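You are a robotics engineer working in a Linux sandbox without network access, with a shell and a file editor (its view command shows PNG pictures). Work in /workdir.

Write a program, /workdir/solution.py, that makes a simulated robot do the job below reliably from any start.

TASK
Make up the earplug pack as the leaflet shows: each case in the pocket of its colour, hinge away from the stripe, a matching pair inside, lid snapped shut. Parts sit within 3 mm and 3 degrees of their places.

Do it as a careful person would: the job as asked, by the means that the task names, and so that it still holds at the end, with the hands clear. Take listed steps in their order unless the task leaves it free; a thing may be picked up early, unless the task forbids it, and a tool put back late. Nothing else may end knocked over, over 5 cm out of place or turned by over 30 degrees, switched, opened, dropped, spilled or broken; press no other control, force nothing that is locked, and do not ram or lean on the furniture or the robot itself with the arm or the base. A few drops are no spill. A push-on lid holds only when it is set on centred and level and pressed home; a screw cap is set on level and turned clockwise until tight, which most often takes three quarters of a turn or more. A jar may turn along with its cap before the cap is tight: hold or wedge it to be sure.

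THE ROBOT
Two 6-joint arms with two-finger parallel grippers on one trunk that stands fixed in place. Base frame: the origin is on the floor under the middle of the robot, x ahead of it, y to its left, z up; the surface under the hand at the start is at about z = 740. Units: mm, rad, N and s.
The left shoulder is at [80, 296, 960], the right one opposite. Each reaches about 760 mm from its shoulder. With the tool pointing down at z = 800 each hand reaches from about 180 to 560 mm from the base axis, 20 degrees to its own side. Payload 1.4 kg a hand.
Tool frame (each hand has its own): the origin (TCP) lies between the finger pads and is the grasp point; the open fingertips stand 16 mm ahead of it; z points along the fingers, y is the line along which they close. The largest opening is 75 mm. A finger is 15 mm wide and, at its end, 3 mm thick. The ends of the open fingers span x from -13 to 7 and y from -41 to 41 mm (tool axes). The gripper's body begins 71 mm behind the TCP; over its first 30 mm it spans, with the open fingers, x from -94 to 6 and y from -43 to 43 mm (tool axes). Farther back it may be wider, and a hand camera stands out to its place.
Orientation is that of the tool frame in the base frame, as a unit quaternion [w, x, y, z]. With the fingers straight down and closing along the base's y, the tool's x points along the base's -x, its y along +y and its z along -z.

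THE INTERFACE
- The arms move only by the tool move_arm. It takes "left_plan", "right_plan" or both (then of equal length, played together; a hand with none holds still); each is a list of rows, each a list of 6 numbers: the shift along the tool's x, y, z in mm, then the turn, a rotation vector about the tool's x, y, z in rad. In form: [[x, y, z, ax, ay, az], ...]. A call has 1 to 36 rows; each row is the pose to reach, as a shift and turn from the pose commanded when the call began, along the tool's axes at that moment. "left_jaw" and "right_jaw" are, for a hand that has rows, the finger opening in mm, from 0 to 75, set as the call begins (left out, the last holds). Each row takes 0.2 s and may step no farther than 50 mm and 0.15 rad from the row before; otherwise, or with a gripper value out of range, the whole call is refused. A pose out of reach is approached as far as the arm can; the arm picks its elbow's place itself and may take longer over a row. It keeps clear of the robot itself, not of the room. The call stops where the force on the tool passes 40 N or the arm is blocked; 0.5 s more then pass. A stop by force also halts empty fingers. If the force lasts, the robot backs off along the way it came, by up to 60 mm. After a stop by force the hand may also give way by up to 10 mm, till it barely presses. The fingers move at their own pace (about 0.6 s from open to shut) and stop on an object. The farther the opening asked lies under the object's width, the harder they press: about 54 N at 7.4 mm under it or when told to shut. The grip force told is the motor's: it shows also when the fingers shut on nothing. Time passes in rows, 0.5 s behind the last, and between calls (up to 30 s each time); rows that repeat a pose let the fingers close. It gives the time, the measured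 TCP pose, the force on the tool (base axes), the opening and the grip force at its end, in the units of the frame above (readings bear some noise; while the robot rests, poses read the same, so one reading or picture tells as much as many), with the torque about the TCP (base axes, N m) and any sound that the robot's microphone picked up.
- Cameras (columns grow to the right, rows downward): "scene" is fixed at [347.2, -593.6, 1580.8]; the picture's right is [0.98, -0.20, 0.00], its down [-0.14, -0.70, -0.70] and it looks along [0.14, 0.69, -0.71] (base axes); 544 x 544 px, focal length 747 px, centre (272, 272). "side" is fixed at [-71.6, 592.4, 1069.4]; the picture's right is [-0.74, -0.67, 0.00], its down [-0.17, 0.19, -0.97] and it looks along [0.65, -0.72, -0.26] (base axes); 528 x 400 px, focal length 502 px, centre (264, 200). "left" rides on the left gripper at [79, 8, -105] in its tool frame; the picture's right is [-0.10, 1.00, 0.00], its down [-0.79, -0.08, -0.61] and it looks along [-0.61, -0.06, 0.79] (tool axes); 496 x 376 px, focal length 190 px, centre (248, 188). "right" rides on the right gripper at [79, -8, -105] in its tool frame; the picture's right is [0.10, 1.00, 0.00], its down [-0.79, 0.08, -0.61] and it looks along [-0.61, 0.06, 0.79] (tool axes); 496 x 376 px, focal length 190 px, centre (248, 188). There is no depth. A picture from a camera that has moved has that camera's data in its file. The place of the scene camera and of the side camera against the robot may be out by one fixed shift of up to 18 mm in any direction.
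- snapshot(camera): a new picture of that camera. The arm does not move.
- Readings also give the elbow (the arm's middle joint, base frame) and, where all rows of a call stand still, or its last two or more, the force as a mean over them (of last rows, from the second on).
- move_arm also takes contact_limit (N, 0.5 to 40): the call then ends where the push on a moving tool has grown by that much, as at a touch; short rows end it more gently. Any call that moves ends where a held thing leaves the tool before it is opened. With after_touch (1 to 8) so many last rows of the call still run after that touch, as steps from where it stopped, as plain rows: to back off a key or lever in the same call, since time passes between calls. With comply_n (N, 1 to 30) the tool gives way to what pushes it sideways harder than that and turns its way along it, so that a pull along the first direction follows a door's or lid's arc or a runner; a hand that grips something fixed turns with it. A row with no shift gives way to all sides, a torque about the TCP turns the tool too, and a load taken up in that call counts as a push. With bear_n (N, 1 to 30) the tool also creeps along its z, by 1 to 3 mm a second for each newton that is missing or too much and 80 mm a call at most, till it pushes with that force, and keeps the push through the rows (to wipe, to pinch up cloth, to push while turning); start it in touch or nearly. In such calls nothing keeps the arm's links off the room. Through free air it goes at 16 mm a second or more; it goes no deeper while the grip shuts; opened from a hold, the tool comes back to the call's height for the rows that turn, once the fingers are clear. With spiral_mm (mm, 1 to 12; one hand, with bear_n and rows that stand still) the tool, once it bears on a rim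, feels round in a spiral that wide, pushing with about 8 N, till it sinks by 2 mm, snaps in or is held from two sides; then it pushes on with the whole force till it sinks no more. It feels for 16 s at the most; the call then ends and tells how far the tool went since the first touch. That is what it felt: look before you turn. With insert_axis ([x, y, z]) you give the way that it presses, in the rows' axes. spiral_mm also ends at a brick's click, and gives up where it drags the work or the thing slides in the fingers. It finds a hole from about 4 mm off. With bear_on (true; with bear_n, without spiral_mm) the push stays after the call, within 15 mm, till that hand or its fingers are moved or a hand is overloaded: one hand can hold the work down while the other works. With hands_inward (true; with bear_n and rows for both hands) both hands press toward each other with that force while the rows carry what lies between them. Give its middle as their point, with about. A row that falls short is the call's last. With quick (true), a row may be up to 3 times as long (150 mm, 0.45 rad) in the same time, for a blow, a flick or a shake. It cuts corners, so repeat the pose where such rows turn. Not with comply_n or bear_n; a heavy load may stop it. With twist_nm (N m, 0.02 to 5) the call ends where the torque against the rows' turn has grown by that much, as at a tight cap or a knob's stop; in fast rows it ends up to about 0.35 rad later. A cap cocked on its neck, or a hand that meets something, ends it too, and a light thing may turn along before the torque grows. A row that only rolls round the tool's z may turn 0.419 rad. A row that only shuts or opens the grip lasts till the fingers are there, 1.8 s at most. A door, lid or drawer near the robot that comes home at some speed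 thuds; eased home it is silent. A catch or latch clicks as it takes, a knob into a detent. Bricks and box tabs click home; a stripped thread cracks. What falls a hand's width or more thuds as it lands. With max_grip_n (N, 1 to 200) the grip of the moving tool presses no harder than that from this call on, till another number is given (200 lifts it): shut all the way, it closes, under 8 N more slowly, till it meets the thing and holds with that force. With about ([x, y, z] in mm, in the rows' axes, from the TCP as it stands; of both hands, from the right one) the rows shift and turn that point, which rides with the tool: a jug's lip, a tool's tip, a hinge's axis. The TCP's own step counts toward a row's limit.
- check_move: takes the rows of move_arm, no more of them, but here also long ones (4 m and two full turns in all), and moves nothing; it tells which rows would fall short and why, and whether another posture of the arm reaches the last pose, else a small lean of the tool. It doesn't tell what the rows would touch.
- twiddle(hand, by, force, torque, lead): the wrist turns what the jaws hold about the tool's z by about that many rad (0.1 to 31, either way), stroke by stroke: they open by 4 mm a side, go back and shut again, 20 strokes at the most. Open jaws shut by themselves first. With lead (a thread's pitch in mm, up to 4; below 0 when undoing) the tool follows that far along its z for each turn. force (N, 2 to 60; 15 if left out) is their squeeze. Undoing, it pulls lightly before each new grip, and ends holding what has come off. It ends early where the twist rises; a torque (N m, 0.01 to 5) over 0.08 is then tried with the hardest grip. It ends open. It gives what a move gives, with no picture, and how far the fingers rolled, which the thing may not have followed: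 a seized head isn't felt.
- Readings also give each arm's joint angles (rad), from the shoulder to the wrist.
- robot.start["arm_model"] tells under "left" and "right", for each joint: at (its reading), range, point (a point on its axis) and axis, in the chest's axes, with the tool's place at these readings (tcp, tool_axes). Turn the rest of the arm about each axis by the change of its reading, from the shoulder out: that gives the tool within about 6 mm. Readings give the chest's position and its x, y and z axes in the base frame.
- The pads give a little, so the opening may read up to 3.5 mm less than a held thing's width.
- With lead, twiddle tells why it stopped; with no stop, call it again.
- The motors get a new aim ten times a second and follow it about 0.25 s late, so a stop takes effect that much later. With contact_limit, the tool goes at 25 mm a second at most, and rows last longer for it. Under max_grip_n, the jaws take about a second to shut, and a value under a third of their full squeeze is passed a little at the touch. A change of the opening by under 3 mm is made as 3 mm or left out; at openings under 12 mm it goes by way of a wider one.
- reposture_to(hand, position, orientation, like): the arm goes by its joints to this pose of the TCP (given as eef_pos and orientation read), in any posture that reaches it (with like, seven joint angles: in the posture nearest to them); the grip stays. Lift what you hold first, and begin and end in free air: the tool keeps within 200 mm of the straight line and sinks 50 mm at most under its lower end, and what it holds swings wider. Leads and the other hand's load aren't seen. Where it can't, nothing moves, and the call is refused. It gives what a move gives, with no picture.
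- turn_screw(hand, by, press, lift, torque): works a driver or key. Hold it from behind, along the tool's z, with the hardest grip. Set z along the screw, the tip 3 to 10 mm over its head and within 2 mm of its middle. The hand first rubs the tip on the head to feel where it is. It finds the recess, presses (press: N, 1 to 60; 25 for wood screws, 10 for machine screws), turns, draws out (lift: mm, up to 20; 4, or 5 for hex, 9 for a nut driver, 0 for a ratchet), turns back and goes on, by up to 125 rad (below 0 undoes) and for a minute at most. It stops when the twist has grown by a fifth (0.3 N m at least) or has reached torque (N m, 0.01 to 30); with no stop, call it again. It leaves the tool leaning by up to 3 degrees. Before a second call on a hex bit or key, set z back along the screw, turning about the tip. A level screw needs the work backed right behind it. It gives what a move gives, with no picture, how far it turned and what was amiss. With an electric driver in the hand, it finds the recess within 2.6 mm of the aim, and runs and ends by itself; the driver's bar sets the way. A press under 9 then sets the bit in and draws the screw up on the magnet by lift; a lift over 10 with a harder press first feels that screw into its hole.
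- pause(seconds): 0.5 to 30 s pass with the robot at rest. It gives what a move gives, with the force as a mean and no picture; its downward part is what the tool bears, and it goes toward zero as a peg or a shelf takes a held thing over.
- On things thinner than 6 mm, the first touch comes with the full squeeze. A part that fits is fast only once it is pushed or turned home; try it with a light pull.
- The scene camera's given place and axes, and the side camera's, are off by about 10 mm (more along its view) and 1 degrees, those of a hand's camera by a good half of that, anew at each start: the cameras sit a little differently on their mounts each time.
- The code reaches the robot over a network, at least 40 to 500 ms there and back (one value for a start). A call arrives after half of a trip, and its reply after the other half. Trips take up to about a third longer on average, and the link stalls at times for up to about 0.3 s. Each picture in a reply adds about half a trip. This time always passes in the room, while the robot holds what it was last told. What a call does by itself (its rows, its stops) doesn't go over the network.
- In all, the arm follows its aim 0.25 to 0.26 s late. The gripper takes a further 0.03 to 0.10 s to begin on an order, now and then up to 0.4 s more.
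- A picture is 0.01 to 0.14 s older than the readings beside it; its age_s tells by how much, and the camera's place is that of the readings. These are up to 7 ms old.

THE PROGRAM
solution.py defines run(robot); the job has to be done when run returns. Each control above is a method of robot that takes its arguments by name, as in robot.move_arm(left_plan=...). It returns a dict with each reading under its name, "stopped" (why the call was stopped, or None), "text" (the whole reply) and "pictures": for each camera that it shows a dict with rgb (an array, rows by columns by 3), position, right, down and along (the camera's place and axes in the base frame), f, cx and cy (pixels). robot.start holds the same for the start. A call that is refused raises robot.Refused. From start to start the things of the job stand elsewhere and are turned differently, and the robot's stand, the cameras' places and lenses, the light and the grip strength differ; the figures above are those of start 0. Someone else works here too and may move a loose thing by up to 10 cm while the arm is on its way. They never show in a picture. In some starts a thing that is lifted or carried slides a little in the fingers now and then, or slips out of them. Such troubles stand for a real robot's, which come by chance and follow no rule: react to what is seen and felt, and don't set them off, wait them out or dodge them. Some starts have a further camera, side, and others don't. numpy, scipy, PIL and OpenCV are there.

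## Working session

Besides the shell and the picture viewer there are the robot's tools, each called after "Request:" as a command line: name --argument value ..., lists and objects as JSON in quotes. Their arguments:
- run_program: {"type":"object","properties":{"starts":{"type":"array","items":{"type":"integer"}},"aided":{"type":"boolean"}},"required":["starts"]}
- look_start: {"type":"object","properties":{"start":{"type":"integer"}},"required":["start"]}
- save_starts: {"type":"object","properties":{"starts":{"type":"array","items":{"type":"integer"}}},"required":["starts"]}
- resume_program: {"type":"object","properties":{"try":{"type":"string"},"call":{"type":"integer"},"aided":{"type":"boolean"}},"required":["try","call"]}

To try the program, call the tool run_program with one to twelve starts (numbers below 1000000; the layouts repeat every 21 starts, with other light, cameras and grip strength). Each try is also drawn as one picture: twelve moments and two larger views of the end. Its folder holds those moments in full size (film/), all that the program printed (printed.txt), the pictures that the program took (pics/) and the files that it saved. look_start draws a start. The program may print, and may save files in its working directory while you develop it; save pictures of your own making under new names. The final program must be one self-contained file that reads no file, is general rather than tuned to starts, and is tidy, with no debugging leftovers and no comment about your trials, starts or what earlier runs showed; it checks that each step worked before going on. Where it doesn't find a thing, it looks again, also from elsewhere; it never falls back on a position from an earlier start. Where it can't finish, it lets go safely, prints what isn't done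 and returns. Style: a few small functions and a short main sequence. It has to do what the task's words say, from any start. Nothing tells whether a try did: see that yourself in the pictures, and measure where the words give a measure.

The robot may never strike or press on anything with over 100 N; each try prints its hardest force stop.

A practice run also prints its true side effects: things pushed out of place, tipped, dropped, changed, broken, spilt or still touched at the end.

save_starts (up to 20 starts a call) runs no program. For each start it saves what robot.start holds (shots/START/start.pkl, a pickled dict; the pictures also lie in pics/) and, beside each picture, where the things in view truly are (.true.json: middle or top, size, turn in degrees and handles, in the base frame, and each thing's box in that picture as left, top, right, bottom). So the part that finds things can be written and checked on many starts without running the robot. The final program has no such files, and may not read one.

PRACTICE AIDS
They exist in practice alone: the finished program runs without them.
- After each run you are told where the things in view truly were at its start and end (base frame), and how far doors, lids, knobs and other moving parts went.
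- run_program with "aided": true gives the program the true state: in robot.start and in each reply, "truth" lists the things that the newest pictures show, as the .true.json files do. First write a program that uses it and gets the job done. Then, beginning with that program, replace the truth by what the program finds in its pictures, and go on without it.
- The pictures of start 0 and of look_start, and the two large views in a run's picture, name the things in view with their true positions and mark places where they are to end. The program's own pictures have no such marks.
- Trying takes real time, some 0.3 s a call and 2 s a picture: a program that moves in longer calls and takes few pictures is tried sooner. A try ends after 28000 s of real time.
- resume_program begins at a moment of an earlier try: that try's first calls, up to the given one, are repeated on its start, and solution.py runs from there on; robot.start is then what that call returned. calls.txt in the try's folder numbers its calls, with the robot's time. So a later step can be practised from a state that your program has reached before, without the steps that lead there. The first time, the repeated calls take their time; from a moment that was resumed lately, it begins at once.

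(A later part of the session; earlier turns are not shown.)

```bash
cd /workdir && cat p6_hand.py p7_task.py hooks.py
```

```text
# ---------------------------------------------------------------- picking, placing and shutting

TRAVEL = 42.0  # the fingertips' height on the way
HOVER = 10.0  # how far above its place a thing is lined up
LID_REACH = 37.7  # from a hinge to the fingers that touch the free edge of its lid


@dataclass
class Handling:
    """How a kind of thing is gripped and set down."""
    point: tuple  # where on it the fingertips go
    leeway: tuple  # how far from there they may be
    ready: float  # the opening on the way down to it
    width: float  # the opening that the fingers read on it
    squeeze: float
    release: float  # the opening that lets it go
    fit: tuple  # how far from over its place it may be when it is lowered
    lowest: float  # the least height of the fingertips there
    sink: float  # how far it is steered beyond its place
    gaps: tuple  # how far above its place it may be let go, after one stroke and after two


HANDLING = {"case": Handling((-3, 0, 5.9), (2.5, 1.2, 0.9), 47, 34.3, 15, 44, (1.0, 0.7, 3), 0, 2, (1.5, 1.5)),
            "plug": Handling((-8.5, 0, -0.8), (1.8, 1.2, 0.8), 21, 10.7, 10, 14, (1.4, 0.8, 3), 16.2, 0, (0.9, 3))}


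def weights_for(leeway, swing=np.zeros(6)):
    """Weighs a change of pose by its leeway, as it will stand after a swing has undone its height."""
    shear = np.eye(6) - np.outer(swing * [1, 1, 0, 1, 1, 1], np.eye(6)[2])
    return shear / np.array([*leeway, *np.radians([2.5, 3, 1.5])])[:, None]


def rise(arm, height=TRAVEL):
    if arm.tips[2, 3] < height - 8:
        arm.go(at_height(arm.tips, height), pace=10)


def travel(arm, target, height=TRAVEL, **options):
    """Rises, then goes over to a pose above the target."""
    rise(arm)
    arm.go(at_height(target, height), **options)


def settle(arm, aim, weights):
    """Corrects the hand until it is where aim(), which looks anew each time, wants it."""
    for tries in range(10):
        change = difference(aim(), arm.tips)
        if np.abs(weights @ change).max() < 1 + 0.1 * tries:
            return
        arm.nudge(change, weights)
    raise Trouble(f"the {arm.side} hand doesn't get to its place")


def holds(arm, thing):
    return abs(arm.opening - HANDLING[thing.kind].width) < 2.5


def pick(arm, thing, grip):
    """Grips a thing. Gives its pose in the fingertips' frame."""
    how = HANDLING[thing.kind]

    def aim():
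        seen, match = fit_lying(arm.look(), thing)
        if match < 0.45:
            raise Trouble(f"the {thing} isn't where it was")
        if thing.kind == "case":
            thing.pose = seen.pose
        return thing.pose @ grip

    travel(arm, thing.pose @ grip, opening=how.ready)
    before = thing.pose
    if not sight(arm.look(), thing, arm.scene):
        raise Trouble(f"the {thing} isn't where it was")
    change = difference(thing.pose, before)
    if np.linalg.norm(change[:3]) > 6 or abs(change[5]) > 0.3:
        raise Trouble(f"the {thing} has moved")
    arm.go(shifted(thing.pose @ grip, [0, 0, 1]), pace=8)
    settle(arm, aim, weights_for(how.leeway))
    offset = inverse(thing.pose) @ arm.tips
    flip = turn([0, 0, yaw_of(grip)])
    fingers = flip.T @ offset[:3, 2]
    arm.set_fingers(0, rows=6, max_grip_n=how.squeeze)
    if not holds(arm, thing):
        arm.set_fingers(how.ready)
        raise Trouble(f"the fingers missed the {thing}")
    return inverse(pose(offset[:3, 3] * [1, 0, 1], flip @ hand_axes(np.arctan2(fingers[0], -fingers[2]))))


def held_pose(arm, thing, gripped):
    """Looks how a thing lies in the fingers, in case that it has slid since it was gripped."""
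    thing.pose = arm.tips @ gripped
    view = arm.look()
    if not holds(arm, thing):
        raise Trouble(f"the {thing} has slipped out")
    thing.pose = arm.tips @ gripped
    if thing.kind == "case" or thing.pose[0, 3] < -30:
        thing.pose = fit_thing([view], thing, [0.15, 0.3, 1.0, 0.003, 0.02, 0.02, 0.005])[0].pose
    return inverse(arm.tips) @ thing.pose


def let_go(arm, thing, place):
    arm.set_fingers(HANDLING[thing.kind].release)
    thing.pose = place
    arm.lower(-8)
    rise(arm)


def set_down(arm, thing, held, place):
    """Sets a held thing down on the bare board."""
    travel(arm, place @ inverse(held))
    arm.go(shifted(place @ inverse(held), [0, 0, 3]), pace=8)
    arm.lower((arm.tips @ held - place)[2, 3])
    let_go(arm, thing, place)


def put(arm, thing, held, goal):
    """Fits a held thing into its place, goal()."""
    how = HANDLING[thing.kind]

    def aim(height, held_now):
        target = goal() @ inverse(held_now)
        target = at_height(target, max(target[2, 3], how.lowest))
        return shifted(moved_by(target, swing * (height - 2)), [0, 0, 2]) if height else target

    swing = arm.swing(arm.joints_for(goal() @ inverse(held), arm.joints)[0])
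    if thing.kind == "plug":
        travel(arm, shifted(aim(0, held), [-45 - aim(0, held)[0, 3], 0, 0]))
        held = held_pose(arm, thing, held)
    travel(arm, aim(HOVER, held))
    for _ in range(4):
        arm.go(aim(HOVER, held_pose(arm, thing, held)), pace=8)
        settle(arm, lambda: aim(HOVER, held_pose(arm, thing, held)), weights_for(how.fit, swing))
        gap = arm.tips[2, 3] - aim(0, inverse(arm.tips) @ thing.pose)[2, 3]
        for allowed in how.gaps:
            arm.lower(gap + how.sink)
            gap = -difference(aim(0, held_pose(arm, thing, held)), arm.tips)[2]
            if gap < allowed:
                return let_go(arm, thing, goal())
    raise Trouble(f"the {thing} doesn't go down into its place")


def lid_path(case, lean):
    """Poses for the fingers, whose near edges push a lid's free edge up and towards its hinge.

    Pushed so, the case stays down in its pocket. Once the lid lies along the fingers, their tips
    carry it on round until it is flat."""
    outward = np.exp(1j * lean)
    run_up = LID_REACH * np.exp(1j * (np.pi - LID_OPEN)) + outward * np.array([7 - 19j, 6 - 16j, 4.5 - 13j, 2.5 - 9.5j, -5.5j, -3 - 1.5j])
    sweep = (LID_REACH - 3.5) * np.exp(1j * np.linspace(np.radians(39), lean + np.radians(81), 14)) - 2
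    tips = np.append(run_up, sweep) - 10j * outward
    carry_on = abs(tips[-1] + 2) * np.exp(1j * np.linspace(np.angle(tips[-1] + 2), np.radians(162), 8)[1:]) - 2
    return [case.pose @ pose(HINGE + (tip.real, 0, tip.imag), hand_axes(lean)) for tip in np.append(tips, carry_on)]


def shut_lid(arm, case):
    """Swings a lid over and, without letting it spring back, presses it home till it clicks."""
    paths = (lid_path(case, lean) for lean in np.radians([30, 34, 38, 42, 46]))
    path = next((path for path in paths if arm.reaches(path[0], 0.55)), None)
    if not path:
        raise Trouble(f"the {arm.side} arm doesn't reach the lid of the {case}")

    def aim():
        arm.look()
        return path[0]

    rise(arm, TRAVEL + 25)
    travel(arm, path[0], height=TRAVEL + 22, opening=14)
    arm.go(shifted(aim(), [1, 0, 10]), pace=8)
    arm.go(aim(), pace=4)
    settle(arm, aim, weights_for((2, 2, 2)))
    clicks = arm.clicks
    arm.trace(path[1:], touching=True)
    for force in (7, 11, 16, 22):
        if arm.clicks == clicks and arm.tips[2, 3] > 19:
            arm.press(force)
    arm.lower(-8)
    arm.go(shifted(arm.tips, [-8, 0, 28]), pace=8)


# ---------------------------------------------------------------- the job

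PLUG_SLOT = 7.2  # from the middle of a case to each of its plugs
NOSE_DOWN = np.radians(12)  # a plug goes in tip first, so that it hardly falls when it is let go
LOOKOUTS = [(x, y) for x in (-35, -130) for y in (210, 70, -70, -210)]
RESTING_PLACES = [(-55, 0), (-38, 90), (-38, -90), (-38, 170), (-38, -170)]


def park(arm):
    if not arm.parked:
        rise(arm)
        arm.go(inverse(arm.board) @ pose((340, 330 * arm.sign, 930), hand_axes(np.radians(10))), pace=25)
        arm.parked = True


def overview(arm, y=130, **options):
    arm.go(inverse(arm.board) @ pose((470, y * arm.sign, 890), hand_axes(np.radians(12))), **options)


def take_turn(arms, arm):
    """Clears the other arm away, and makes sure that this one knows where the board is."""
    for other in arms:
        if other is not arm:
            park(other)
    for y in (130, 210, 50):
        if not arm.sees_board:
            rise(arm)
            overview(arm, y, opening=45)
            with suppress(Trouble):
                arm.find_mount()
                arm.find_board()
    if not arm.sees_board:
        raise Trouble("the board isn't to be seen")
    return arm


def nearest_arm(arms, place):
    return max(arms, key=lambda arm: arm.sign * apply(arm.board, place)[1])


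def view_from(arms, place):
    """Looks with the fingertips at a place: by the arm that is out if it can, as steeply as it can."""
    nearest = nearest_arm(arms, place)
    for arm, lean in product(sorted(arms, key=lambda arm: (arm.parked, arm is not nearest)), (12, 20, 28, 35)):
        target = pose(place, hand_axes(np.radians(lean)))
        if arm.reaches(target):
            travel(take_turn(arms, arm), target, place[2], opening=14)
            return arm.look()
    raise Trouble("no arm can look from there")


def survey(arms, arm):
    """Has an arm look over its half of the board."""
    travel(take_turn(arms, arm), pose((-35, 140 * arm.sign, 0), hand_axes(np.radians(16))), 110)
    view = arm.look()
    arm.scene.pocket_ys.update(stripes_in(view))
    for thing in arm.scene.things:
        if thing.lost:
            sight(view, thing, arm.scene)


def search(arms, thing):
    """Looks for a lost thing from one place after another, beginning near where it last was."""
    for x, y in sorted(LOOKOUTS, key=lambda place: np.hypot(*(thing.pose[:2, 3] - place))):
        if sight(view_from(arms, (x, y, 100)), thing, arms[0].scene):
            return
    raise Trouble(f"the {thing} isn't to be seen")


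def find_pocket(arms, colour):
    for y in POCKET_YS:
        if colour not in arms[0].scene.pocket_ys:
            arms[0].scene.pocket_ys.update(stripes_in(view_from(arms, (-10, y, 70))))
    if colour not in arms[0].scene.pocket_ys:
        raise Trouble(f"the {colour} stripe isn't to be seen")


def resting_place(scene, thing):
    """A free place on the board where a thing can be set down and gripped anew."""
    def room(place):
        return min([45] + [np.hypot(*(apply(other.pose, other.corners())[:, :2] - place).T).min() for other in scene.known(but=thing)])

    x, y = max(RESTING_PLACES, key=room)
    return flat_pose(x, y, rest_height(thing.kind, x, y))


def plan(arms, thing, goal):
    """An arm and a grip for a thing, and a stop on the way if they can't bring it right to its goal."""
    stops = [resting_place(arms[0].scene, thing) @ flat_pose(0, 0, 0, yaw) for yaw in np.radians([0, 90, -90])]
    arms = sorted(arms, key=lambda arm: arm is not nearest_arm(arms, (thing.pose[:3, 3] + goal[:3, 3]) / 2))
    for stop, flip, elbow, lean, arm in product([None] + stops, (0, np.pi), (0.85, 0.62), (28, 33, 38, 43, 15, 5), arms):
        grip = pose(HANDLING[thing.kind].point, hand_axes(np.radians(lean), flip))
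        places = (goal if stop is None else stop, thing.pose)
        if all(arm.reaches(at_height(place @ grip, z), elbow) for place in places for z in (5, TRAVEL)):
            return arm, grip, stop
    raise Trouble(f"no arm reaches the {thing}")


def carry(arm, thing, grip, goal, stop):
    """Picks a thing and puts it at its goal or at a stop. If that fails, it is set down on the board."""
    held = pick(arm, thing, grip)
    try:
        if stop is None:
            put(arm, thing, held, goal)
        else:
            set_down(arm, thing, held, stop)
    except Trouble:
        thing.pose, thing.lost = arm.tips @ held, True
        if holds(arm, thing):
            set_down(arm, thing, held, resting_place(arm.scene, thing))
        raise


def bring(arms, thing, goal):
    """Brings a thing to goal(), by way of stops on the board where one grip can't do it."""
    for _ in range(4):
        if thing.lost:
            search(arms, thing)
        arm, grip, stop = plan(arms, thing, goal())
        carry(take_turn(arms, arm), thing, grip, goal, stop)
        if stop is None:
            return
    raise Trouble(f"the {thing} can't be turned to fit")


def inspect(arms, case):
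    """Looks from two sides whether a case sits in its pocket, and whether its lid is shut."""
    scene = arms[0].scene
    views = [view_from(arms, (10, scene.pocket_ys[case.colour] + aside, 55)) for aside in (45, -45)]
    pocket = scene.pocket(case.colour)
    fits = [fit_thing(views, replace(case, pose=pocket, lid=lid), [2, 2, 2, 0.05, 0.05, 0.05, 0.02]) for lid in (0, LID_OPEN)]
    seen, share = max(fits, key=lambda fitted: fitted[1])
    shut = seen.lid < 1
    limits = [3.5, 2.5, 3.5, 0.08, 0.11, 0.042 if shut else 0.07]
    case.placed = share > 0.6 and np.all(np.abs(difference(seen.pose, pocket)) < limits)
    case.pose, case.lid, case.lost = pocket, 0.0 if shut and case.placed else case.lid, not case.placed


def count_plugs(arms, colour):
    """Looks into a case, and notes the plugs that lie in it."""
    scene = arms[0].scene
    ys = plugs_in(view_from(arms, (50, scene.pocket_ys[colour], 55)), scene.pocket(colour))
    for number, plug in enumerate(scene.plugs[colour]):
        plug.lost, plug.placed = (plug.lost or plug.placed) and number >= len(ys), number < len(ys)
        if plug.placed:
            plug.pose = scene.pocket(colour) @ pose((0, ys[number], CASE_FLOOR + PLUG_RADIUS))


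def free_slot(scene, colour):
    """The pose in which the next plug goes into a case: on the side that the first one leaves free."""
    pocket, first = scene.pocket(colour), scene.plugs[colour][0]
    taken = (inverse(pocket) @ first.pose)[1, 3] if first.placed else -PLUG_SLOT
    y = -np.copysign(np.clip(2 * PLUG_SLOT - abs(taken), PLUG_SLOT, 9), taken)
    return pocket @ pose((0.5, y, CASE_FLOOR + PLUG_RADIUS + 2.6), turn([0, NOSE_DOWN, 0]))


def seat_case(arms, colour):
    scene = arms[0].scene
    case = scene.cases[colour]
    if not case.placed:
        find_pocket(arms, colour)
        bring(arms, case, lambda: scene.pocket(colour))
        inspect(arms, case)
        if case.placed and case.lid and scene.plugs[colour][0].placed:
            count_plugs(arms, colour)
    if not case.placed:
        raise Trouble(f"the {case} doesn't sit in its pocket")


def fill_case(arms, colour):
    scene = arms[0].scene
    seat_case(arms, colour)
    for plug in scene.plugs[colour]:
        if plug.lost:
            count_plugs(arms, colour)
        if not plug.placed:
            bring(arms, plug, lambda: free_slot(scene, colour))
            plug.lost = True
            count_plugs(arms, colour)
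        if not plug.placed:
            raise Trouble(f"a {plug} isn't in its case")


def shut_case(arms, colour):
    case = arms[0].scene.cases[colour]
    fill_case(arms, colour)
    if case.lid:
        case.pose = arms[0].scene.pocket(colour)
        try:
            shut_lid(take_turn(arms, nearest_arm(arms, case.pose[:3, 3])), case)
        finally:
            inspect(arms, case)
    if case.lid or not case.placed:
        raise Trouble(f"the {case} isn't shut in its pocket")


def confirm_case(arms, colour):
    inspect(arms, arms[0].scene.cases[colour])
    shut_case(arms, colour)


def attempt(step, arms, subject, tries=6):
    """Repeats a step until it has worked. Gives what was last amiss if it never does."""
    for _ in range(tries):
        try:
            return step(arms, subject)
        except (Trouble, arms[0].robot.Refused) as trouble:
            amiss = str(trouble)
    return amiss


def run(robot):
    scene = Scene()
    arms = [Arm(robot, "left", scene), Arm(robot, "right", scene)]
    for arm in arms:
        attempt(survey, arms, arm)
    amiss = {}
    for step, colour in product((seat_case, fill_case, shut_case, confirm_case), COLOURS):
        amiss[colour] = attempt(step, arms, colour, 2 if amiss.get(colour) else 6)
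    for arm in arms:
        attempt(lambda _, subject: park(subject), arms, arm)
    for colour in COLOURS:
        print(f"The {colour} case is not done: {amiss[colour]}." if amiss[colour] else f"The {colour} case is done.")


# ---------------------------------------------------------------- development hooks
import pickle, time, traceback, os
np.set_printoptions(precision=1, suppress=True, linewidth=220)
_LOG, _F, _T = [], open("log.txt", "w"), {"n": 0, "truth": None, "calls": 0}
def note(*a): print(*a, file=_F, flush=True)
def _ps(T):
    return f"({T[0,3]:.1f},{T[1,3]:.1f},{T[2,3]:.1f}|r{np.degrees(np.arcsin(T[2,1])):.1f} p{np.degrees(np.arctan2(-T[2,0],abs(T[2,2]))):.1f} y{np.degrees(yaw_of(T)):.1f})"
def _d(e): return f"{e[:3]}{np.degrees(e[3:])}"
_play = Arm.play
def play(self, commands, opening=None, **o):
    q0, t0 = self.joints, self.tips
    try: _play(self, commands, opening, **o)
    finally:
        r = self.reading
        _LOG.append(dict(side=self.side, q0=q0, q=self.joints, cmd=np.array(commands), tips=self.tips, n=_T["calls"], f=r[self.side + "_force"], m=r[self.side + "_wrist_torque"], w=self.opening, text=r["text"][-300:]))
        extra = {k: v for k, v in r.items() if not k.startswith(("left", "right", "chest")) and k not in ("text", "pictures", "clock", "truth", "arm_model") and v}
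        note(f" {_T['calls']:3d} {self.side[0]} {len(commands)}r {_ps(self.tips)} dq{((commands[-1]-q0)*1e3).round().astype(int)} miss{((commands[-1]-self.joints)*1e3).round().astype(int)} w{self.opening:.1f} F{np.array(r[self.side+'_force']).round().astype(int)}", extra or "")
Arm.play = play
class _Robot:
    def __init__(s, r): s.r, s.start, s.Refused = r, r.start, r.Refused
    def __getattr__(s, name):
        def call(**k):
            out = getattr(s.r, name)(**k); _T["calls"] += 1
            if name == "snapshot": _T["truth"] = out.get("truth")
            if name == "pause": note(f" {_T['calls']:3d} pause", out.get("heard") or "")
            return out
        return call
_snap = Arm.snapshot
def snapshot(self):
    v = _snap(self); v.n = _T["calls"]; _T["creep"] = np.linalg.norm(apply(v.camera, self.tool_from_camera) - self.reading[self.side + "_eef_pos"]); return v
Arm.snapshot = snapshot
_fc = fit_camera
def fit_camera(view, tray, root, doubt):
    out = _fc(view, tray, root, doubt); _T["cam"] = f"sh {out[1]:.2f} chi {np.linalg.norm(out[0][:6]):.1f} tray{tray[:2,3]}"; return out
_look = Arm.look
def look(self, *a, **k):
    before = self.tips
    try: v = _look(self, *a, **k)
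    except Trouble: note("     look failed", _T.get("cam")); raise
    note(f" {_T['calls']:3d} look {_ps(self.tips)} jump{(self.tips-before)[:3,3]} {_T['cam']} c{_T['creep']:.1f}")
    _LOG.append(dict(look=_T["calls"], side=self.side, camera=v.camera, mount=self.mount, w=self.opening, q=self.joints, tips=self.tips, truth=_T["truth"], clutter=[(t.kind, t.colour, t.pose, t.lid) for t in self.scene.known()], tray=self.scene.tray))
    return v
Arm.look = look
_ft = fit_thing
def _true(t):
    T = [u for u in (_T["truth"] or {}) if isinstance(u, dict) and u["name"].endswith(t.kind)] if not isinstance(_T["truth"], dict) else []
    B = [u for u in (_T["truth"] or []) if u["name"] == "earplug board"]
    if B: _T["board"] = np.array(B[0]["centre"])
    if not T or "board" not in _T: return ""
    u = min(T, key=lambda u: np.linalg.norm(u["centre"] - _T["board"] - t.pose[:3, 3]))
    return f"TRUE {u['centre'] - _T['board'] - [0, 0, 5.2 * (t.kind == 'case')]} t{u['tilt']} y{u['yaw'] + 90:.0f}"
def fit_thing(views, thing, spread, search=0):
    t, share = _ft(views, thing, spread, search); view = views[-1]
    if not _T.get("quiet"):
        note(f"       {t} {_ps(t.pose)} d{(t.pose-thing.pose)[:3,3]} lid {np.degrees(t.lid):.0f} sh {share:.2f} ov {overlap(view, t):.2f}", _true(t))
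        _LOG.append(dict(fit=getattr(view, "n", 0), camera=view.camera, thing=(t.kind, t.colour, t.pose, t.lid), was=thing.pose))
    return t, share
_st = spot_things
def spot_things(*a):
    _T["quiet"] = True; out = _st(*a); _T["quiet"] = False
    for t, m in out: note(f"       spot {t} {_ps(t.pose)} {m:.2f}")
    return out
def _trace(name):
    f = globals().get(name)
    def g(*a, **k):
        note(name.upper(), *[getattr(x, "side", None) or (_ps(x) if isinstance(x, np.ndarray) and x.shape == (4, 4) else str(x)) for x in a if isinstance(x, (Arm, Thing, str, np.ndarray))])
        try: return f(*a, **k)
        except Trouble as e:
            if not hasattr(e, "told"): note("TROUBLE in", name, e); e.told = 1
            raise
    g.nm = name
    if f: globals()[name] = g
for _n in "pick put set_down search shut_lid inspect survey seat_case fill_case shut_case confirm_case".split(): _trace(_n)
def tr(arm, case, tag):
    T = _T["truth"]
    if not T or "board" not in _T: return
    b = _T["board"]
    lid = [u for u in T if u["name"] == case.colour + " case lid"]
    cs = [u for u in T if u["name"] == "tinted case"]
    c = min(cs, key=lambda u: np.linalg.norm(u["centre"] - b - case.pose[:3, 3]))
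    t = ([u for u in T if u["name"] == "pack tray"] + [dict(centre=b, yaw=-90)])[0]
    ps = [u for u in T if u["name"] == "silicone plug" and np.abs(np.subtract(u["centre"], c["centre"])).max() < 25]
    f = (inverse(case.pose) @ arm.tips)[:3, 3]
    note("  TR", tag, case.colour, "f", f, "lid", lid[0]["now"] if lid else None, "case", c["centre"] - b, c["yaw"] + 90, c["tilt"], "tray", (t["centre"] - b)[:2], t["yaw"] + 90, *[f"P{np.subtract(u['centre'], c['centre'])}{u['yaw'] + 90:.0f},{u['tilt']}" for u in ps])
    return lid[0]["now"] if lid else None, c["tilt"], c["centre"][2] - b[2]
def checkpoint(arms):
    state = [{k: v for k, v in vars(a).items() if k not in ("robot", "scene", "chain")} for a in arms]
    sc = arms[0].scene
    pickle.dump((state, [vars(a.chain) for a in arms], [vars(t) for t in sc.things], sc.pocket_ys, sc.tray), open(f"state{_T['calls']}.pkl", "wb"))
    note("CHECKPOINT", _T["calls"])
def restore(robot, path):
    state, chains, things, ys, tray = pickle.load(open(path, "rb"))
    scene = Scene(); scene.pocket_ys, scene.tray = ys, tray; arms = []
    for t, v in zip(scene.things, things): vars(t).update(v)
    for s, c in zip(state, chains):
        a = Arm.__new__(Arm); vars(a).update(s); a.robot, a.scene, a.chain = robot, scene, Chain.__new__(Chain); vars(a.chain).update(c); arms.append(a)
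    return arms
_fm = fit_mount
def fit_mount(*a):
    out = _fm(*a); note("  mount share", round(out[1], 2), _d(difference(out[0], a[0]))); return out
_pi = plugs_in
def plugs_in(*a):
    out = _pi(*a); note("  PLUGS", np.array(out)); return out
_at = attempt
def attempt(step, arms, subject, *a):
    out = _at(step, arms, subject, *a)
    if isinstance(subject, str):
        tr(arms[0], arms[0].scene.cases[subject], getattr(step, "nm", "")); checkpoint(arms)
    return out
_run = run
def run(robot):
    try: _run(_Robot(robot))
    except Exception: note(traceback.format_exc()); print(traceback.format_exc()[-300:])
    finally: pickle.dump(_LOG, open("log.pkl", "wb"))
```

View /workdir/start0/pics/000_scene.png

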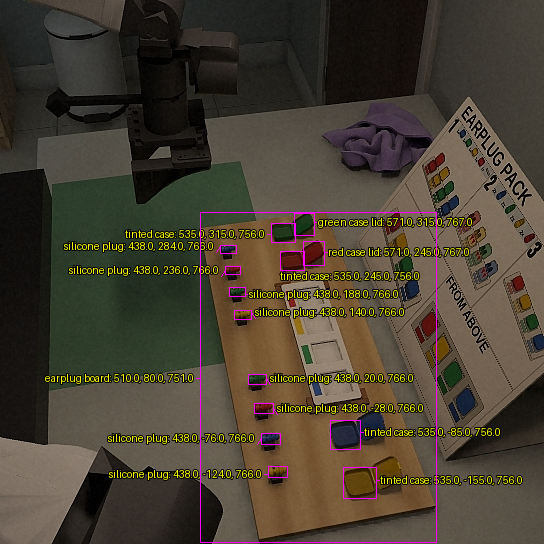

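```bash
cd /workdir && cat sm.py pl.py t37.py off.py pic.py show.py tt.py; ls runs | tail -20; nproc; free -g
```

```text
"""short summary of runs: python sm.py 017"""
import sys,glob,re
for f in sorted(glob.glob(f'/workdir/runs/{sys.argv[1]}*/log.txt')):
    t=open(f).read().split('\n');n=0;o=[]
    for l in t:
        m=re.match(r' *(\d+) ',l)
        if m: n=m.group(1)
        if l.startswith('TROUBLE in'): o.append(f'{n}:{l[11:][:110]}')
        if 'Error' in l or 'Refused' in l: o.append(l[:100])
    print(f.split('/')[-2],n,'calls');[print('    ',x) for x in o]
"""time course of plugs inside the cases: python pl.py 021_start8"""
from show import *
def course(run):
    L=load(run);B=None;last={};out={}
    for d in L:
        if 'look' not in d: continue
        T=d['truth'] or []
        for u in T:
            if u['name']=='earplug board': B=np.array(u['centre'])
        for c in [u for u in T if u['name']=='tinted case']:
            cb=np.array(c['centre'])-B
            if abs(cb[0]-35)>4 or abs(cb[1])>90: continue
            k=int(round((cb[1]+82.5)/55))
            lid=[u['now'] for u in T if u['name'].endswith('lid') and abs(u['pivot'][1]-c['centre'][1])<10]
            ps=sorted(((*np.subtract(u['centre'],c['centre'])[1::-1].astype(int),int(u['yaw']+90),u['tilt']) for u in T if u['name']=='silicone plug' and np.abs(np.subtract(u['centre'],c['centre'])[:2]).max()<15 and u['centre'][2]-c['centre'][2]<4.5),reverse=True)
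            s=' '.join(f'y{p[0]} x{p[1]} {p[2]}°'+(f' r{p[3]}' if p[3] else '')+';' for p in ps)+(f' L{lid[0]:.0f}' if lid and lid[0]<100 else '')
            key=(tuple(p[2] for p in ps),bool(lid and lid[0]<100))
            if len(ps)>=len(last.get(k,((),))[0]) and ps and key!=last.get(k): out.setdefault(k,[]).append(f"{d['look']}: {s}");last[k]=key
    return out
if __name__=='__main__':
    for k,v in course(sys.argv[1]).items(): print(k,' | '.join(v))
"""per plug: release state, first state after, end state"""
from show import *
def rel(T,B,y):
    cs=[u for u in T if u['name']=='tinted case' and abs(u['centre'][1]-B[1]-y)<5 and abs(u['centre'][0]-B[0]-35)<5]
    if not cs: return None
    c=cs[0];return [(*np.subtract(u['centre'],c['centre']),u['yaw']+90,u['tilt']) for u in T if u['name']=='silicone plug' and np.abs(np.subtract(u['centre'],c['centre'])[:2]).max()<15 and u['centre'][2]-c['centre'][2]<18]
def table(runs):
  out=[]
  for f in sorted(sum((glob.glob(f'runs/{r}*/log.pkl') for r in runs),[])):
    L=pickle.load(open(f,'rb'));B=[np.array(u['centre']) for d in L for u in d.get('truth') or [] if u['name']=='earplug board'][0]
    looks=[d for d in L if 'look' in d]
    for i,d in enumerate(L):
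        if 'cmd' in d and len(d['cmd'])==3 and 12<d['w']<16 and 15<d['tips'][0,3]<40 and d['tips'][2,3]<24:
            y=min(POCKET_YS,key=lambda y:abs(y-d['tips'][1,3]));s=np.sign(d['tips'][1,3]-y)
            b=rel([l for l in looks if l['look']<d['n']][-1]['truth'],B,y)
            S=[r for r in (rel(l['truth'],B,y) for l in looks if l['look']>d['n']) if r and b and len(r)>=len(b) and max(p[2] for p in r)<5]
            if not S: continue
            pick=lambda r:max(r,key=lambda p:s*p[1])
            out.append(dict(f=f[5:16],n=d['n'],k=len(b),z=d['tips'][2,3],hy=np.degrees(yaw_of(d['tips'])),hr=np.degrees(d['tips'][2,1]),b=pick(b),a=pick(S[0]),e=pick(S[-1]),s=s,y=y))
  return out
if __name__=='__main__':
  T=table(sys.argv[1:])
  for k in(1,2):
    print('plug',k)
    for t in sorted((t for t in T if t['k']==k),key=lambda t:t['z']):
        f=lambda p:'%d,%d,%d°%s'%(p[0],p[1],p[3],' r%d'%p[4] if p[4] else '')
        print(f"z{t['z']:.1f} b{t['b'][0]:.0f},{t['b'][1]:.0f},{t['b'][3]:.0f} >{f(t['a'])} >{f(t['e'])}",end=' | ')
    print()
"""offline arms from a checkpoint"""
import os,sys
os.chdir('/tmp');src=open('/workdir/solution.py').read();exec(compile(src,'solution.py','exec'));os.chdir('/workdir')
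import glob
def arms_at(run,n=None):
    fs=sorted(glob.glob(f'runs/{run}/state*.pkl'),key=lambda f:int(f.split('state')[-1][:-4]))
    return restore(None,fs[0] if n is None else f'runs/{run}/state{n}.pkl')
def elbow(a,T):
    j,m=a.joints_for(T,np.array([0,0.6,1.5,0.7,1.57,0]));return j[2] if m<.5 else 0
from dev import *
def rawpic(run,n):
    k=[int(l.split()[0]) for l in open(f'runs/{run}/calls.txt') if 'snapshot' in l];fs=sorted((f for f in glob.glob(f'runs/{run}/pics/*.png') if '/000_' not in f),key=lambda f:int(f.split('/')[-1].split('_')[0]));return fs[k.index(n)]
if __name__=='__main__':
    ims=[gam(cv2.imread(rawpic(a.split(':')[0],int(a.split(':')[1]))),.7) for a in sys.argv[1:]]
    cv2.imwrite('v/a.png',grid(ims,2))
from dev import *
def load(run): return pickle.load(open(f'runs/{run}/log.pkl','rb'))
def getview(run,n,L=None):
    L=L or load(run);d=[d for d in L if d.get('look')==n][0]
    k=[int(l.split()[0]) for l in open(f'runs/{run}/calls.txt') if 'snapshot' in l];fs=sorted((f for f in glob.glob(f'runs/{run}/pics/*.png') if '/000_' not in f),key=lambda f:int(f.split('/')[-1].split('_')[0]));f=fs[k.index(n)];j=json.load(open(f[:-4]+'.json'))
    j=j.get('camera',j);j['rgb']=cv2.imread(f)[:,:,::-1]
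    v=View(j);v.camera=d['camera'];hide_hand(v,d['mount'],d['w']);return v,d
def crop(run,n,half=(62,50),s=4,things=None,over=True,g=.7):
    L=load(run);v,d=getview(run,n,L)
    T=things or [Thing(*e['thing']) for e in L if e.get('fit')==n][-1:]
    O=[body_outline(v,apply(inverse(v.camera)@t.pose,t.corners()),t.parts(),t.colour+' tint',CASE_LINES if t.kind=='case' else []) for t in T]
    c=v.pixels(T[0].pose[:3,3]+[10*(T[0].kind=='case'),0,10*(T[0].kind=='case')] if T else d['tips'][:3,3])
    c=np.clip(c,half,np.array([496,376])-half).astype(int)
    im=draw(v,O if over else [],s=s,g=g)[s*(c[1]-half[1]):s*(c[1]+half[1]),s*(c[0]-half[0]):s*(c[0]+half[0])].copy()
    cv2.putText(im,str(n),(3,14),0,.5,(255,255,255));return im
if __name__=='__main__':
    a=sys.argv;o={k:eval(v) for k,v in (x.split('=') for x in a[3:])};n=o.pop('n',3)
    cv2.imwrite('v/a.png',grid([crop(a[1],int(k),**o) for k in a[2].split(',')],n))
"""truth near a board point at given looks: python tt.py RUN x y n1 n2 (range)"""
from show import *
run=sys.argv[1];x,y,a,b=map(float,sys.argv[2:6]);R=float(sys.argv[6]) if len(sys.argv)>6 else 26
B=None;last=None
for d in load(run):
    for u in d.get('truth') or []:
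        if u['name']=='earplug board' and B is None: B=np.array(u['centre'])
    if 'look' in d and a<=d['look']<=b:
        o=[]
        for u in d['truth']:
            p=np.subtract(u.get('pivot',u['centre']),B)
            if np.abs(p[:2]-[x,y]).max()<R and u['name']!='earplug board': o.append(f"{u['name'].split()[-1]}({p[0]:.0f},{p[1]:.0f},{p[2]:.0f}|"+(f"{u['now']:.0f})" if 'now' in u else f"{u['yaw']+90:.0f},t{u['tilt']})"))
        o=' '.join(sorted(o))
        if o!=last: print(d['look'],d['tips'][:3,3].round(0),f"w{d['w']:.0f}",o)
        last=o
022_start15
022_start16
022_start17
022_start19
022_start9
023_start9
024_start20
025_start20
025_start21
025_start22
025_start23
025_start24
025_start25
025_start26
025_start27
025_start28
025_start29
025_start30
025_start31
026_start29
2
               total        used        free      shared  buff/cache   available
Mem:               3           0           3           0           0           3
Swap:              0           0           0
```

```bash
cd /workdir && python t37.py 025 && cat t35.py | head -30 && grep -n "PUT\|PICK" runs/025_start21/log.txt | head -8 && sed -n '/PUT l.* plug/,/PLUGS/p' runs/025_start21/log.txt | head -50
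```

```text
plug 1
z12.6 b-1,7,1 >-3,1,2° r45 >-3,4,5° r45 | z13.2 b1,5,-3 >-2,1,6° r45 >-3,4,6° r45 | z13.4 b-1,7,-1 >-1,7,12° r45 >-1,10,8° r45 | z13.6 b-1,7,0 >-2,6,3° >-2,7,3° | z14.3 b-2,8,0 >-3,9,0° >-2,8,1° | z14.6 b1,7,-2 >1,7,-2° >0,7,2° | z14.9 b1,8,-1 >-1,8,0° >-2,9,3° | z14.9 b1,8,0 >-2,8,0° >-3,7,1° | z15.1 b0,7,1 >-2,1,4° r45 >-2,8,2° | z15.2 b1,8,-1 >-2,8,0° >-3,9,3° | z15.2 b1,8,-1 >-1,7,4° >-1,7,3° | z15.4 b0,9,-1 >-3,4,4° r45 >-2,4,3° r45 | z15.4 b0,9,0 >-2,8,3° >-1,8,2° | z15.5 b-1,8,-1 >-2,8,4° >-2,8,5° | z15.5 b-2,7,-1 >-3,8,-1° >-2,8,1° | z15.6 b0,7,-1 >-3,7,0° >-4,10,0° | z15.7 b-1,8,0 >-1,8,0° >-1,9,3° | z15.8 b1,8,2 >-1,7,3° >-1,7,2° | z15.8 b1,8,0 >-3,9,2° >-3,9,-1° | z15.9 b0,6,0 >-1,6,0° >-1,5,2° | z15.9 b1,6,0 >-3,6,1° >-3,10,0° | z15.9 b0,8,1 >-3,9,2° >-3,8,4° | z16.1 b0,8,0 >-3,9,0° >-3,8,1° | z16.2 b1,9,2 >-3,9,1° >-3,8,2° | z16.4 b1,7,-1 >-3,7,-1° >-3,7,1° | z16.4 b0,7,1 >-3,6,0° >-3,6,0° | z16.4 b2,8,0 >0,8,1° >-1,7,5° | z16.4 b-1,7,0 >-2,7,1° >-2,7,2° | z16.4 b2,7,1 >-1,7,1° >-1,5,3° | z16.5 b-1,8,-1 >-3,8,-1° >-2,8,3° | z16.6 b3,6,0 >1,6,0° >1,8,-4° | z16.6 b0,6,-1 >-3,7,2° >-2,8,3° | z16.7 b1,6,0 >-3,5,0° >-3,10,0° | z16.8 b0,6,0 >-2,8,4° >-3,8,5° | z17.0 b0,7,2 >-3,6,1° >-3,9,3° | z17.2 b2,7,0 >1,2,1° r45 >1,4,1° r45 | z17.2 b0,7,1 >-2,6,0° >-2,7,4° | z17.2 b0,6,0 >-2,6,0° >-2,7,0° | z17.4 b-3,6,0 >-3,6,0° >-3,6,0° | z17.7 b1,7,0 >-2,7,0° >-2,7,1° | z17.7 b0,7,0 >-3,7,1° >-2,6,1° | z17.9 b2,7,1 >-1,2,2° r45 >-2,8,6° | z18.4 b2,7,0 >-1,1,0° r45 >-1,3,1° r45 | z18.4 b1,7,0 >-1,2,2° r45 >-2,4,4° r45 | z18.6 b2,8,-3 >-3,2,-2° r45 >-2,3,-2° r45 | z18.9 b0,8,0 >-2,2,2° r45 >-2,5,5° | z19.1 b3,6,0 >-3,1,0° r45 >-3,2,0° r45 | 
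plug 2
z13.5 b0,-8,1 >-2,-8,1° >-2,-8,1° | z13.7 b-1,-7,0 >-2,-8,-7° >-2,-8,-5° | z14.4 b0,-9,0 >-2,-9,4° >-2,-8,1° | z14.5 b-1,-8,-1 >-2,-9,-1° >-2,-8,0° | z14.7 b1,-7,0 >-1,-7,0° >0,-6,4° | z14.7 b-1,-9,0 >-2,-9,0° >-2,-8,0° | z15.0 b0,-9,-1 >-1,-9,-3° >-1,-9,-4° | z15.1 b-2,-8,0 >-4,-9,-2° >-2,-9,-2° | z15.3 b-1,-8,1 >-2,-8,1° >-2,-7,2° | z15.3 b-2,-6,-1 >-3,-6,0° >-2,-6,4° | z15.4 b-1,-7,0 >-2,-7,0° >-1,-7,2° | z15.6 b-1,-8,0 >-3,-8,-1° >-2,-7,3° | z15.7 b-1,-7,0 >-2,-8,0° >-3,-7,0° | z15.7 b1,-8,1 >0,-7,0° >1,-7,1° | z15.7 b0,-9,1 >-1,-9,3° >-1,-9,1° | z15.7 b0,-8,0 >-2,-9,0° >-2,-8,-1° | z15.8 b1,-8,-2 >0,-8,-2° >0,-9,-1° | z15.9 b1,-6,0 >-1,-6,0° >-1,-7,2° | z16.0 b0,-9,-1 >-3,-10,0° >-2,-10,0° | z16.4 b0,-9,-1 >-2,-9,-1° >-2,-9,0° | z16.4 b3,-9,0 >1,-10,0° >2,-9,1° | z16.5 b1,-10,0 >-1,-8,0° >-1,-8,0° | z16.5 b0,-7,0 >-1,-7,0° >-2,-7,2° | z16.5 b1,-9,0 >-1,-9,1° >-1,-9,0° | z16.6 b0,-9,0 >-2,-9,0° >-2,-9,-1° | z16.6 b0,-7,-1 >-1,-7,-1° >-2,-7,-1° | z16.8 b1,-8,0 >-1,-8,0° >0,-9,-1° | z16.8 b-1,-10,-1 >-3,-6,3° >-2,-7,5° | z16.9 b1,-7,0 >-1,-7,0° >0,-7,3° | z16.9 b-1,-7,2 >-3,-7,2° >-2,-6,7° | z16.9 b-2,-8,0 >-3,-9,0° >-3,-9,-1° | z16.9 b1,-8,-1 >-2,-8,-2° >-2,-8,-1° | z17.0 b0,-8,-1 >-3,-9,-1° >-3,-8,-3° | z17.0 b1,-8,-1 >-1,-9,0° >-1,-9,-4° | z17.1 b-2,-7,-2 >-3,-7,-2° >-3,-8,-2° | z17.3 b1,-10,0 >-1,-7,4° >-2,-8,3° | z17.5 b1,-7,1 >-1,-7,0° >-1,-6,2° | z17.5 b2,-9,-1 >2,-8,-1° r25 >0,-8,4° r22 | z17.5 b1,-7,1 >-1,-6,1° >-1,-6,6° | z17.7 b2,-10,0 >3,-8,0° r30 >1,-8,5° r17 | z18.2 b0,-9,0 >-1,-9,0° >-1,-7,0° | z18.3 b1,-7,-1 >-1,-7,0° >-1,-7,2° | z18.6 b0,-8,0 >-2,-8,0° >-2,-8,0° | z18.8 b0,-9,0 >-2,-9,0° >-1,-9,-4° | z19.3 b1,-9,0 >0,-10,0° r45 >-1,-10,0° r45 | z20.0 b0,-7,0 >-2,-7,0° >-2,-7,2° | 
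from off import *
np.set_printoptions(precision=2)
for run in ('025_start21','025_start20','025_start31','025_start25'):
    A=arms_at(run);print(run,A[0].board[:2,3])
    for y in POCKET_YS:
        P=flat_pose(35,y,3.5)
        print('  ',y,*[f"{a.side[0]}: plug{np.array([elbow(a,pose((27,y,16),hand_axes(np.radians(l)))) for l in (21,26,31,36)])} lid{np.array([elbow(a,lid_path(Thing('case','red',P),np.radians(l))[0]) for l in (30,34,38,42,46)])}" for a in A])
A=arms_at('025_start31',377) if os.path.exists('runs/025_start31/state377.pkl') else None
a=A[1];case=a.scene.cases['green'];print(a.joints)
for l in (30,34,38):
    p=lid_path(case,np.radians(l));print(l,elbow(a,p[0]),elbow(a,at_height(p[0],64)),a.joints_for(at_height(p[0],64),a.joints))
31:PICK left red case (-3.0,0.0,5.9|r0.0 p28.0 y-0.0)
42:PUT left red case (1.3,0.0,7.0|r0.0 p-27.9 y-0.0)
67:PICK right yellow case (-3.0,0.0,5.9|r0.0 p28.0 y-0.0)
87:PICK left yellow case (-3.0,0.0,5.9|r0.0 p28.0 y-0.0)
98:PUT left yellow case (-0.7,0.0,8.0|r0.0 p-27.2 y-0.0)
122:PICK left green case (-3.0,0.0,5.9|r0.0 p28.0 y-0.0)
133:PUT left green case (0.3,0.0,5.5|r0.0 p-27.8 y-0.0)
161:PICK right blue case (-3.0,0.0,5.9|r0.0 p33.0 y-0.0)
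PUT left red plug (-7.8,0.0,4.1|r0.0 p-28.0 y-0.0)
 135 l 7r (-79.0,155.8,41.6|r-0.4 p28.0 y0.7) dq[  0 -81 -32 114   0   0] miss[ 2 -4  4  2  0  0] w10.5 F[ 0  0 -1] 
 136 l 9r (-47.8,92.9,40.1|r0.1 p15.7 y0.1) dq[ 125  300 -522  438   -6  121] miss[  5   5 -16   7   1   3] w10.5 F[-3  1 -1] 
 137 look (-48.0,93.2,40.3|r0.0 p15.8 y0.2) jump[-0.2  0.3  0.2] sh 0.94 chi 0.7 tray[0.4 0.1] c0.6
       red plug (-39.2,93.3,38.9|r-0.0 p12.3 y0.1) d[0.1 0.  0.4] lid 147 sh 0.71 ov 0.60 TRUE [-39.  93.  39.] t13 y0
 138 l 8r (28.4,88.9,40.2|r-0.3 p16.6 y0.2) dq[ -41  254 -452  172   -9  -41] miss[ 0 -2 -3 -2  2 -1] w10.5 F[2 0 0] 
 139 look (27.4,90.0,38.8|r-0.2 p16.4 y0.3) jump[-1.   1.1 -1.4] sh 0.94 chi 1.6 tray[0.4 0. ] c0.8
 140 l 6r (29.7,89.3,24.4|r-0.2 p16.9 y0.2) dq[  2  20  18 -50   1  -2] miss[ 1 -3 -1  0 -1 -1] w10.5 F[-4  2  0] 
 141 look (29.5,88.6,24.6|r-0.2 p16.9 y0.1) jump[-0.1 -0.7  0.1] sh 0.96 chi 0.9 tray[ 0.3 -0. ] c0.6
 142 l 7r (26.7,89.4,17.1|r0.0 p16.0 y0.2) dq[ 0 18  0  0  0  0] miss[ 0  2  0  0  0 -1] w10.5 F[0 0 1] 
 143 look (26.9,89.3,17.9|r0.0 p16.1 y0.1) jump[ 0.3 -0.1  0.8] sh 0.95 chi 0.7 tray[ 0.2 -0. ] c1.1
 144 l 5r (25.0,88.8,13.7|r0.2 p15.6 y0.0) dq[0 4 0 0 0 0] miss[-2 -5  0  0  0  0] w10.5 F[1 1 0] 
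 145 look (25.2,89.7,13.6|r0.1 p15.6 y0.1) jump[ 0.2  0.9 -0.2] sh 0.95 chi 1.1 tray[ 0.1 -0. ] c0.7
 146 l 3r (25.5,90.7,13.6|r0.1 p15.6 y0.2) dq[0 0 0 0 0 0] miss[2 0 0 0 0 0] w13.6 F[ 0  0 -1] 
 147 l 7r (28.6,89.7,22.8|r-0.1 p16.6 y0.2) dq[  0 -17   0   0   0   0] miss[ 0  3  0 -2  0  0] w13.6 F[-1  1  0] 
 148 l 6r (29.5,89.4,44.6|r-0.2 p16.6 y0.2) dq[  0 -28 -28  57   0   0] miss[ 0  1 10 -9  0  0] w13.6 F[ 3 -1  1] 
 149 l 6r (50.6,82.8,55.6|r0.1 p12.2 y0.1) dq[  -5  207 -435  306  -21   -4] miss[ 0  1  0  1 -3 -1] w13.6 F[ 4 -2  0] 
 150 look (49.7,82.5,55.4|r0.2 p12.1 y0.1) jump[-0.8 -0.3 -0.2] sh 0.96 chi 1.3 tray[ 0.1 -0.1] c0.7
  PLUGS [7.]
PUT left red plug (-8.1,0.0,4.3|r0.0 p-28.1 y-0.0)
 156 l 7r (-79.1,-109.1,43.1|r-0.1 p28.2 y-0.2) dq[ -1 -50 -32  82   0  -1] miss[ 1 -1  5  0  0  1] w10.2 F[ 3 -4  0] 
 157 l 14r (-46.1,75.3,42.0|r-0.0 p15.9 y-0.2) dq[-450 -123  194   25 -246 -400] miss[ 0  2 -3 -1  2  2] w10.2 F[0 1 0] 
 158 look (-45.7,75.9,42.4|r-0.1 p16.1 y0.1) jump[0.5 0.6 0.3] sh 0.94 chi 1.2 tray[0.6 0.2] c0.5
       red plug (-36.7,75.9,40.8|r-0.1 p12.0 y0.0) d[0.1 0.  0.3] lid 147 sh 0.71 ov 0.55 TRUE [-37.  76.  41.] t12 y0
 159 l 8r (29.8,75.0,40.3|r-0.1 p16.8 y0.1) dq[ -50  253 -444  169  -11  -50] miss[ 1 -7  6 -6 -1  0] w10.2 F[ 3 -2  0] 
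 160 look (29.0,74.7,40.0|r-0.0 p16.7 y-0.0) jump[-0.8 -0.3 -0.3] sh 0.95 chi 0.6 tray[0.4 0.1] c0.8
 161 l 6r (29.6,74.9,26.5|r-0.3 p17.0 y0.0) dq[  0  15  30 -54  -2   1] miss[ 2  1 -1 -2  2  1] w10.2 F[-5  1  0] 
 162 look (29.7,74.0,26.8|r-0.3 p17.0 y-0.1) jump[ 0.1 -0.8  0.2] sh 0.93 chi 1.2 tray[0.4 0.2] c0.7
 163 l 8r (25.1,75.5,14.6|r0.1 p15.6 y-0.1) dq[ 0 23  0  0  0  0] miss[ 0 -3  0  0  0  0] w10.2 F[-3  1  0] 
 164 look (25.1,75.4,14.7|r0.1 p15.7 y-0.0) jump[ 0.  -0.2  0.1] sh 0.94 chi 1.2 tray[0.4 0.3] c0.9
 165 l 3r (25.1,75.4,14.7|r0.1 p15.7 y-0.0) dq[0 0 0 0 0 0] miss[0 0 0 0 0 0] w14.3 F[ 0  0 -1] 
 166 l 7r (27.7,73.5,22.2|r-0.1 p16.5 y-0.2) dq[  0 -17   0   0   0   0] miss[-2 -1  0  0  0  0] w14.3 F[-4  2  0] 
 167 l 6r (28.6,73.1,43.0|r-0.2 p16.6 y-0.2) dq[  0 -29 -30  58   0   0] miss[ 0 -1  5 -3  0  0] w14.3 F[4 0 1] 
 168 l 6r (50.6,83.6,53.4|r-0.0 p11.9 y-0.0) dq[ -37  189 -407  295  -27  -29] miss[ 3 -5  4  0  1  3] w14.3 F[-2  2  0] 
 169 look (50.8,84.9,53.1|r0.0 p11.9 y0.1) jump[ 0.2  1.4 -0.4] sh 0.96 chi 1.0 tray[0.3 0.3] c0.7
  PLUGS [-7.5  8. ]
PUT left yellow plug (-8.8,0.0,4.4|r0.0 p-27.1 y-0.0)
 183 l 7r (-81.3,60.5,41.7|r-1.2 p27.3 y1.3) dq[  0 -72 -31 103   0   0] miss[ 1  1 -5  8  0  2] w10.2 F[0 0 1] 
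 184 l 9r (-46.5,35.0,41.5|r-0.1 p15.0 y0.1) dq[ -19  288 -516  426  -86  -18] miss[-1  4 -8  4  1 -3] w10.2 F[-4  2  0] 
 185 look (-46.6,34.9,41.0|r-0.1 p15.1 y0.1) jump[-0.1 -0.1 -0.5] sh 0.94 chi 0.8 tray[0.6 0.2] c0.7
       yellow plug (-36.7,34.9,39.6|r-0.0 p12.1 y0.1) d[ 0.1 -0.   0.6] lid 147 sh 0.43 ov 0.45 TRUE [-37.  35.  39.] t12 y0
 186 l 8r (31.2,35.2,41.5|r-0.4 p15.9 y0.2) dq[ -61  261 -475  190  -13  -63] miss[  5 -10  17  -9   1   0] w10.2 F[0 0 1] 
 187 look (30.7,35.7,41.3|r-0.3 p15.8 y0.2) jump[-0.5  0.4 -0.2] sh 0.96 chi 0.9 tray[0.5 0.2] c0.9
 188 l 6r (29.8,34.5,25.8|r-0.3 p16.0 y0.0) dq[  5  10  44 -58   0   0] miss[ 2 -4  7 -4  0  0] w10.2 F[ 1 -1  0] 
 189 look (29.8,34.1,25.5|r-0.3 p16.0 y0.0) jump[-0.  -0.4 -0.4] sh 0.96 chi 1.0 tray[0.4 0.2] c0.6
 190 l 8r (27.8,34.9,20.6|r-0.1 p15.3 y0.0) dq[ 0 19  0  0  0  0] miss[ 0  7  4 -5  0  0] w10.2 F[-10   4   0] 
 191 look (29.1,34.3,22.8|r-0.2 p15.6 y0.0) jump[ 1.4 -0.6  2.2] sh 0.93 chi 2.0 tray[0.3 0.3] c1.3
 192 l 7r (27.1,35.2,16.8|r0.1 p14.9 y0.0) dq[ 0 14  0  0  0  0] miss[ 0  0  3 -2  0  0] w10.2 F[0 1 0] 
 193 look (25.9,35.6,14.9|r0.2 p14.7 y-0.0) jump[-1.2  0.4 -1.9] sh 0.95 chi 0.9 tray[0.1 0.3] c0.7
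 194 l 3r (25.9,35.6,14.9|r0.2 p14.7 y-0.0) dq[0 0 0 0 0 0] miss[0 0 0 0 0 0] w14.3 F[-2  1  0] 
```

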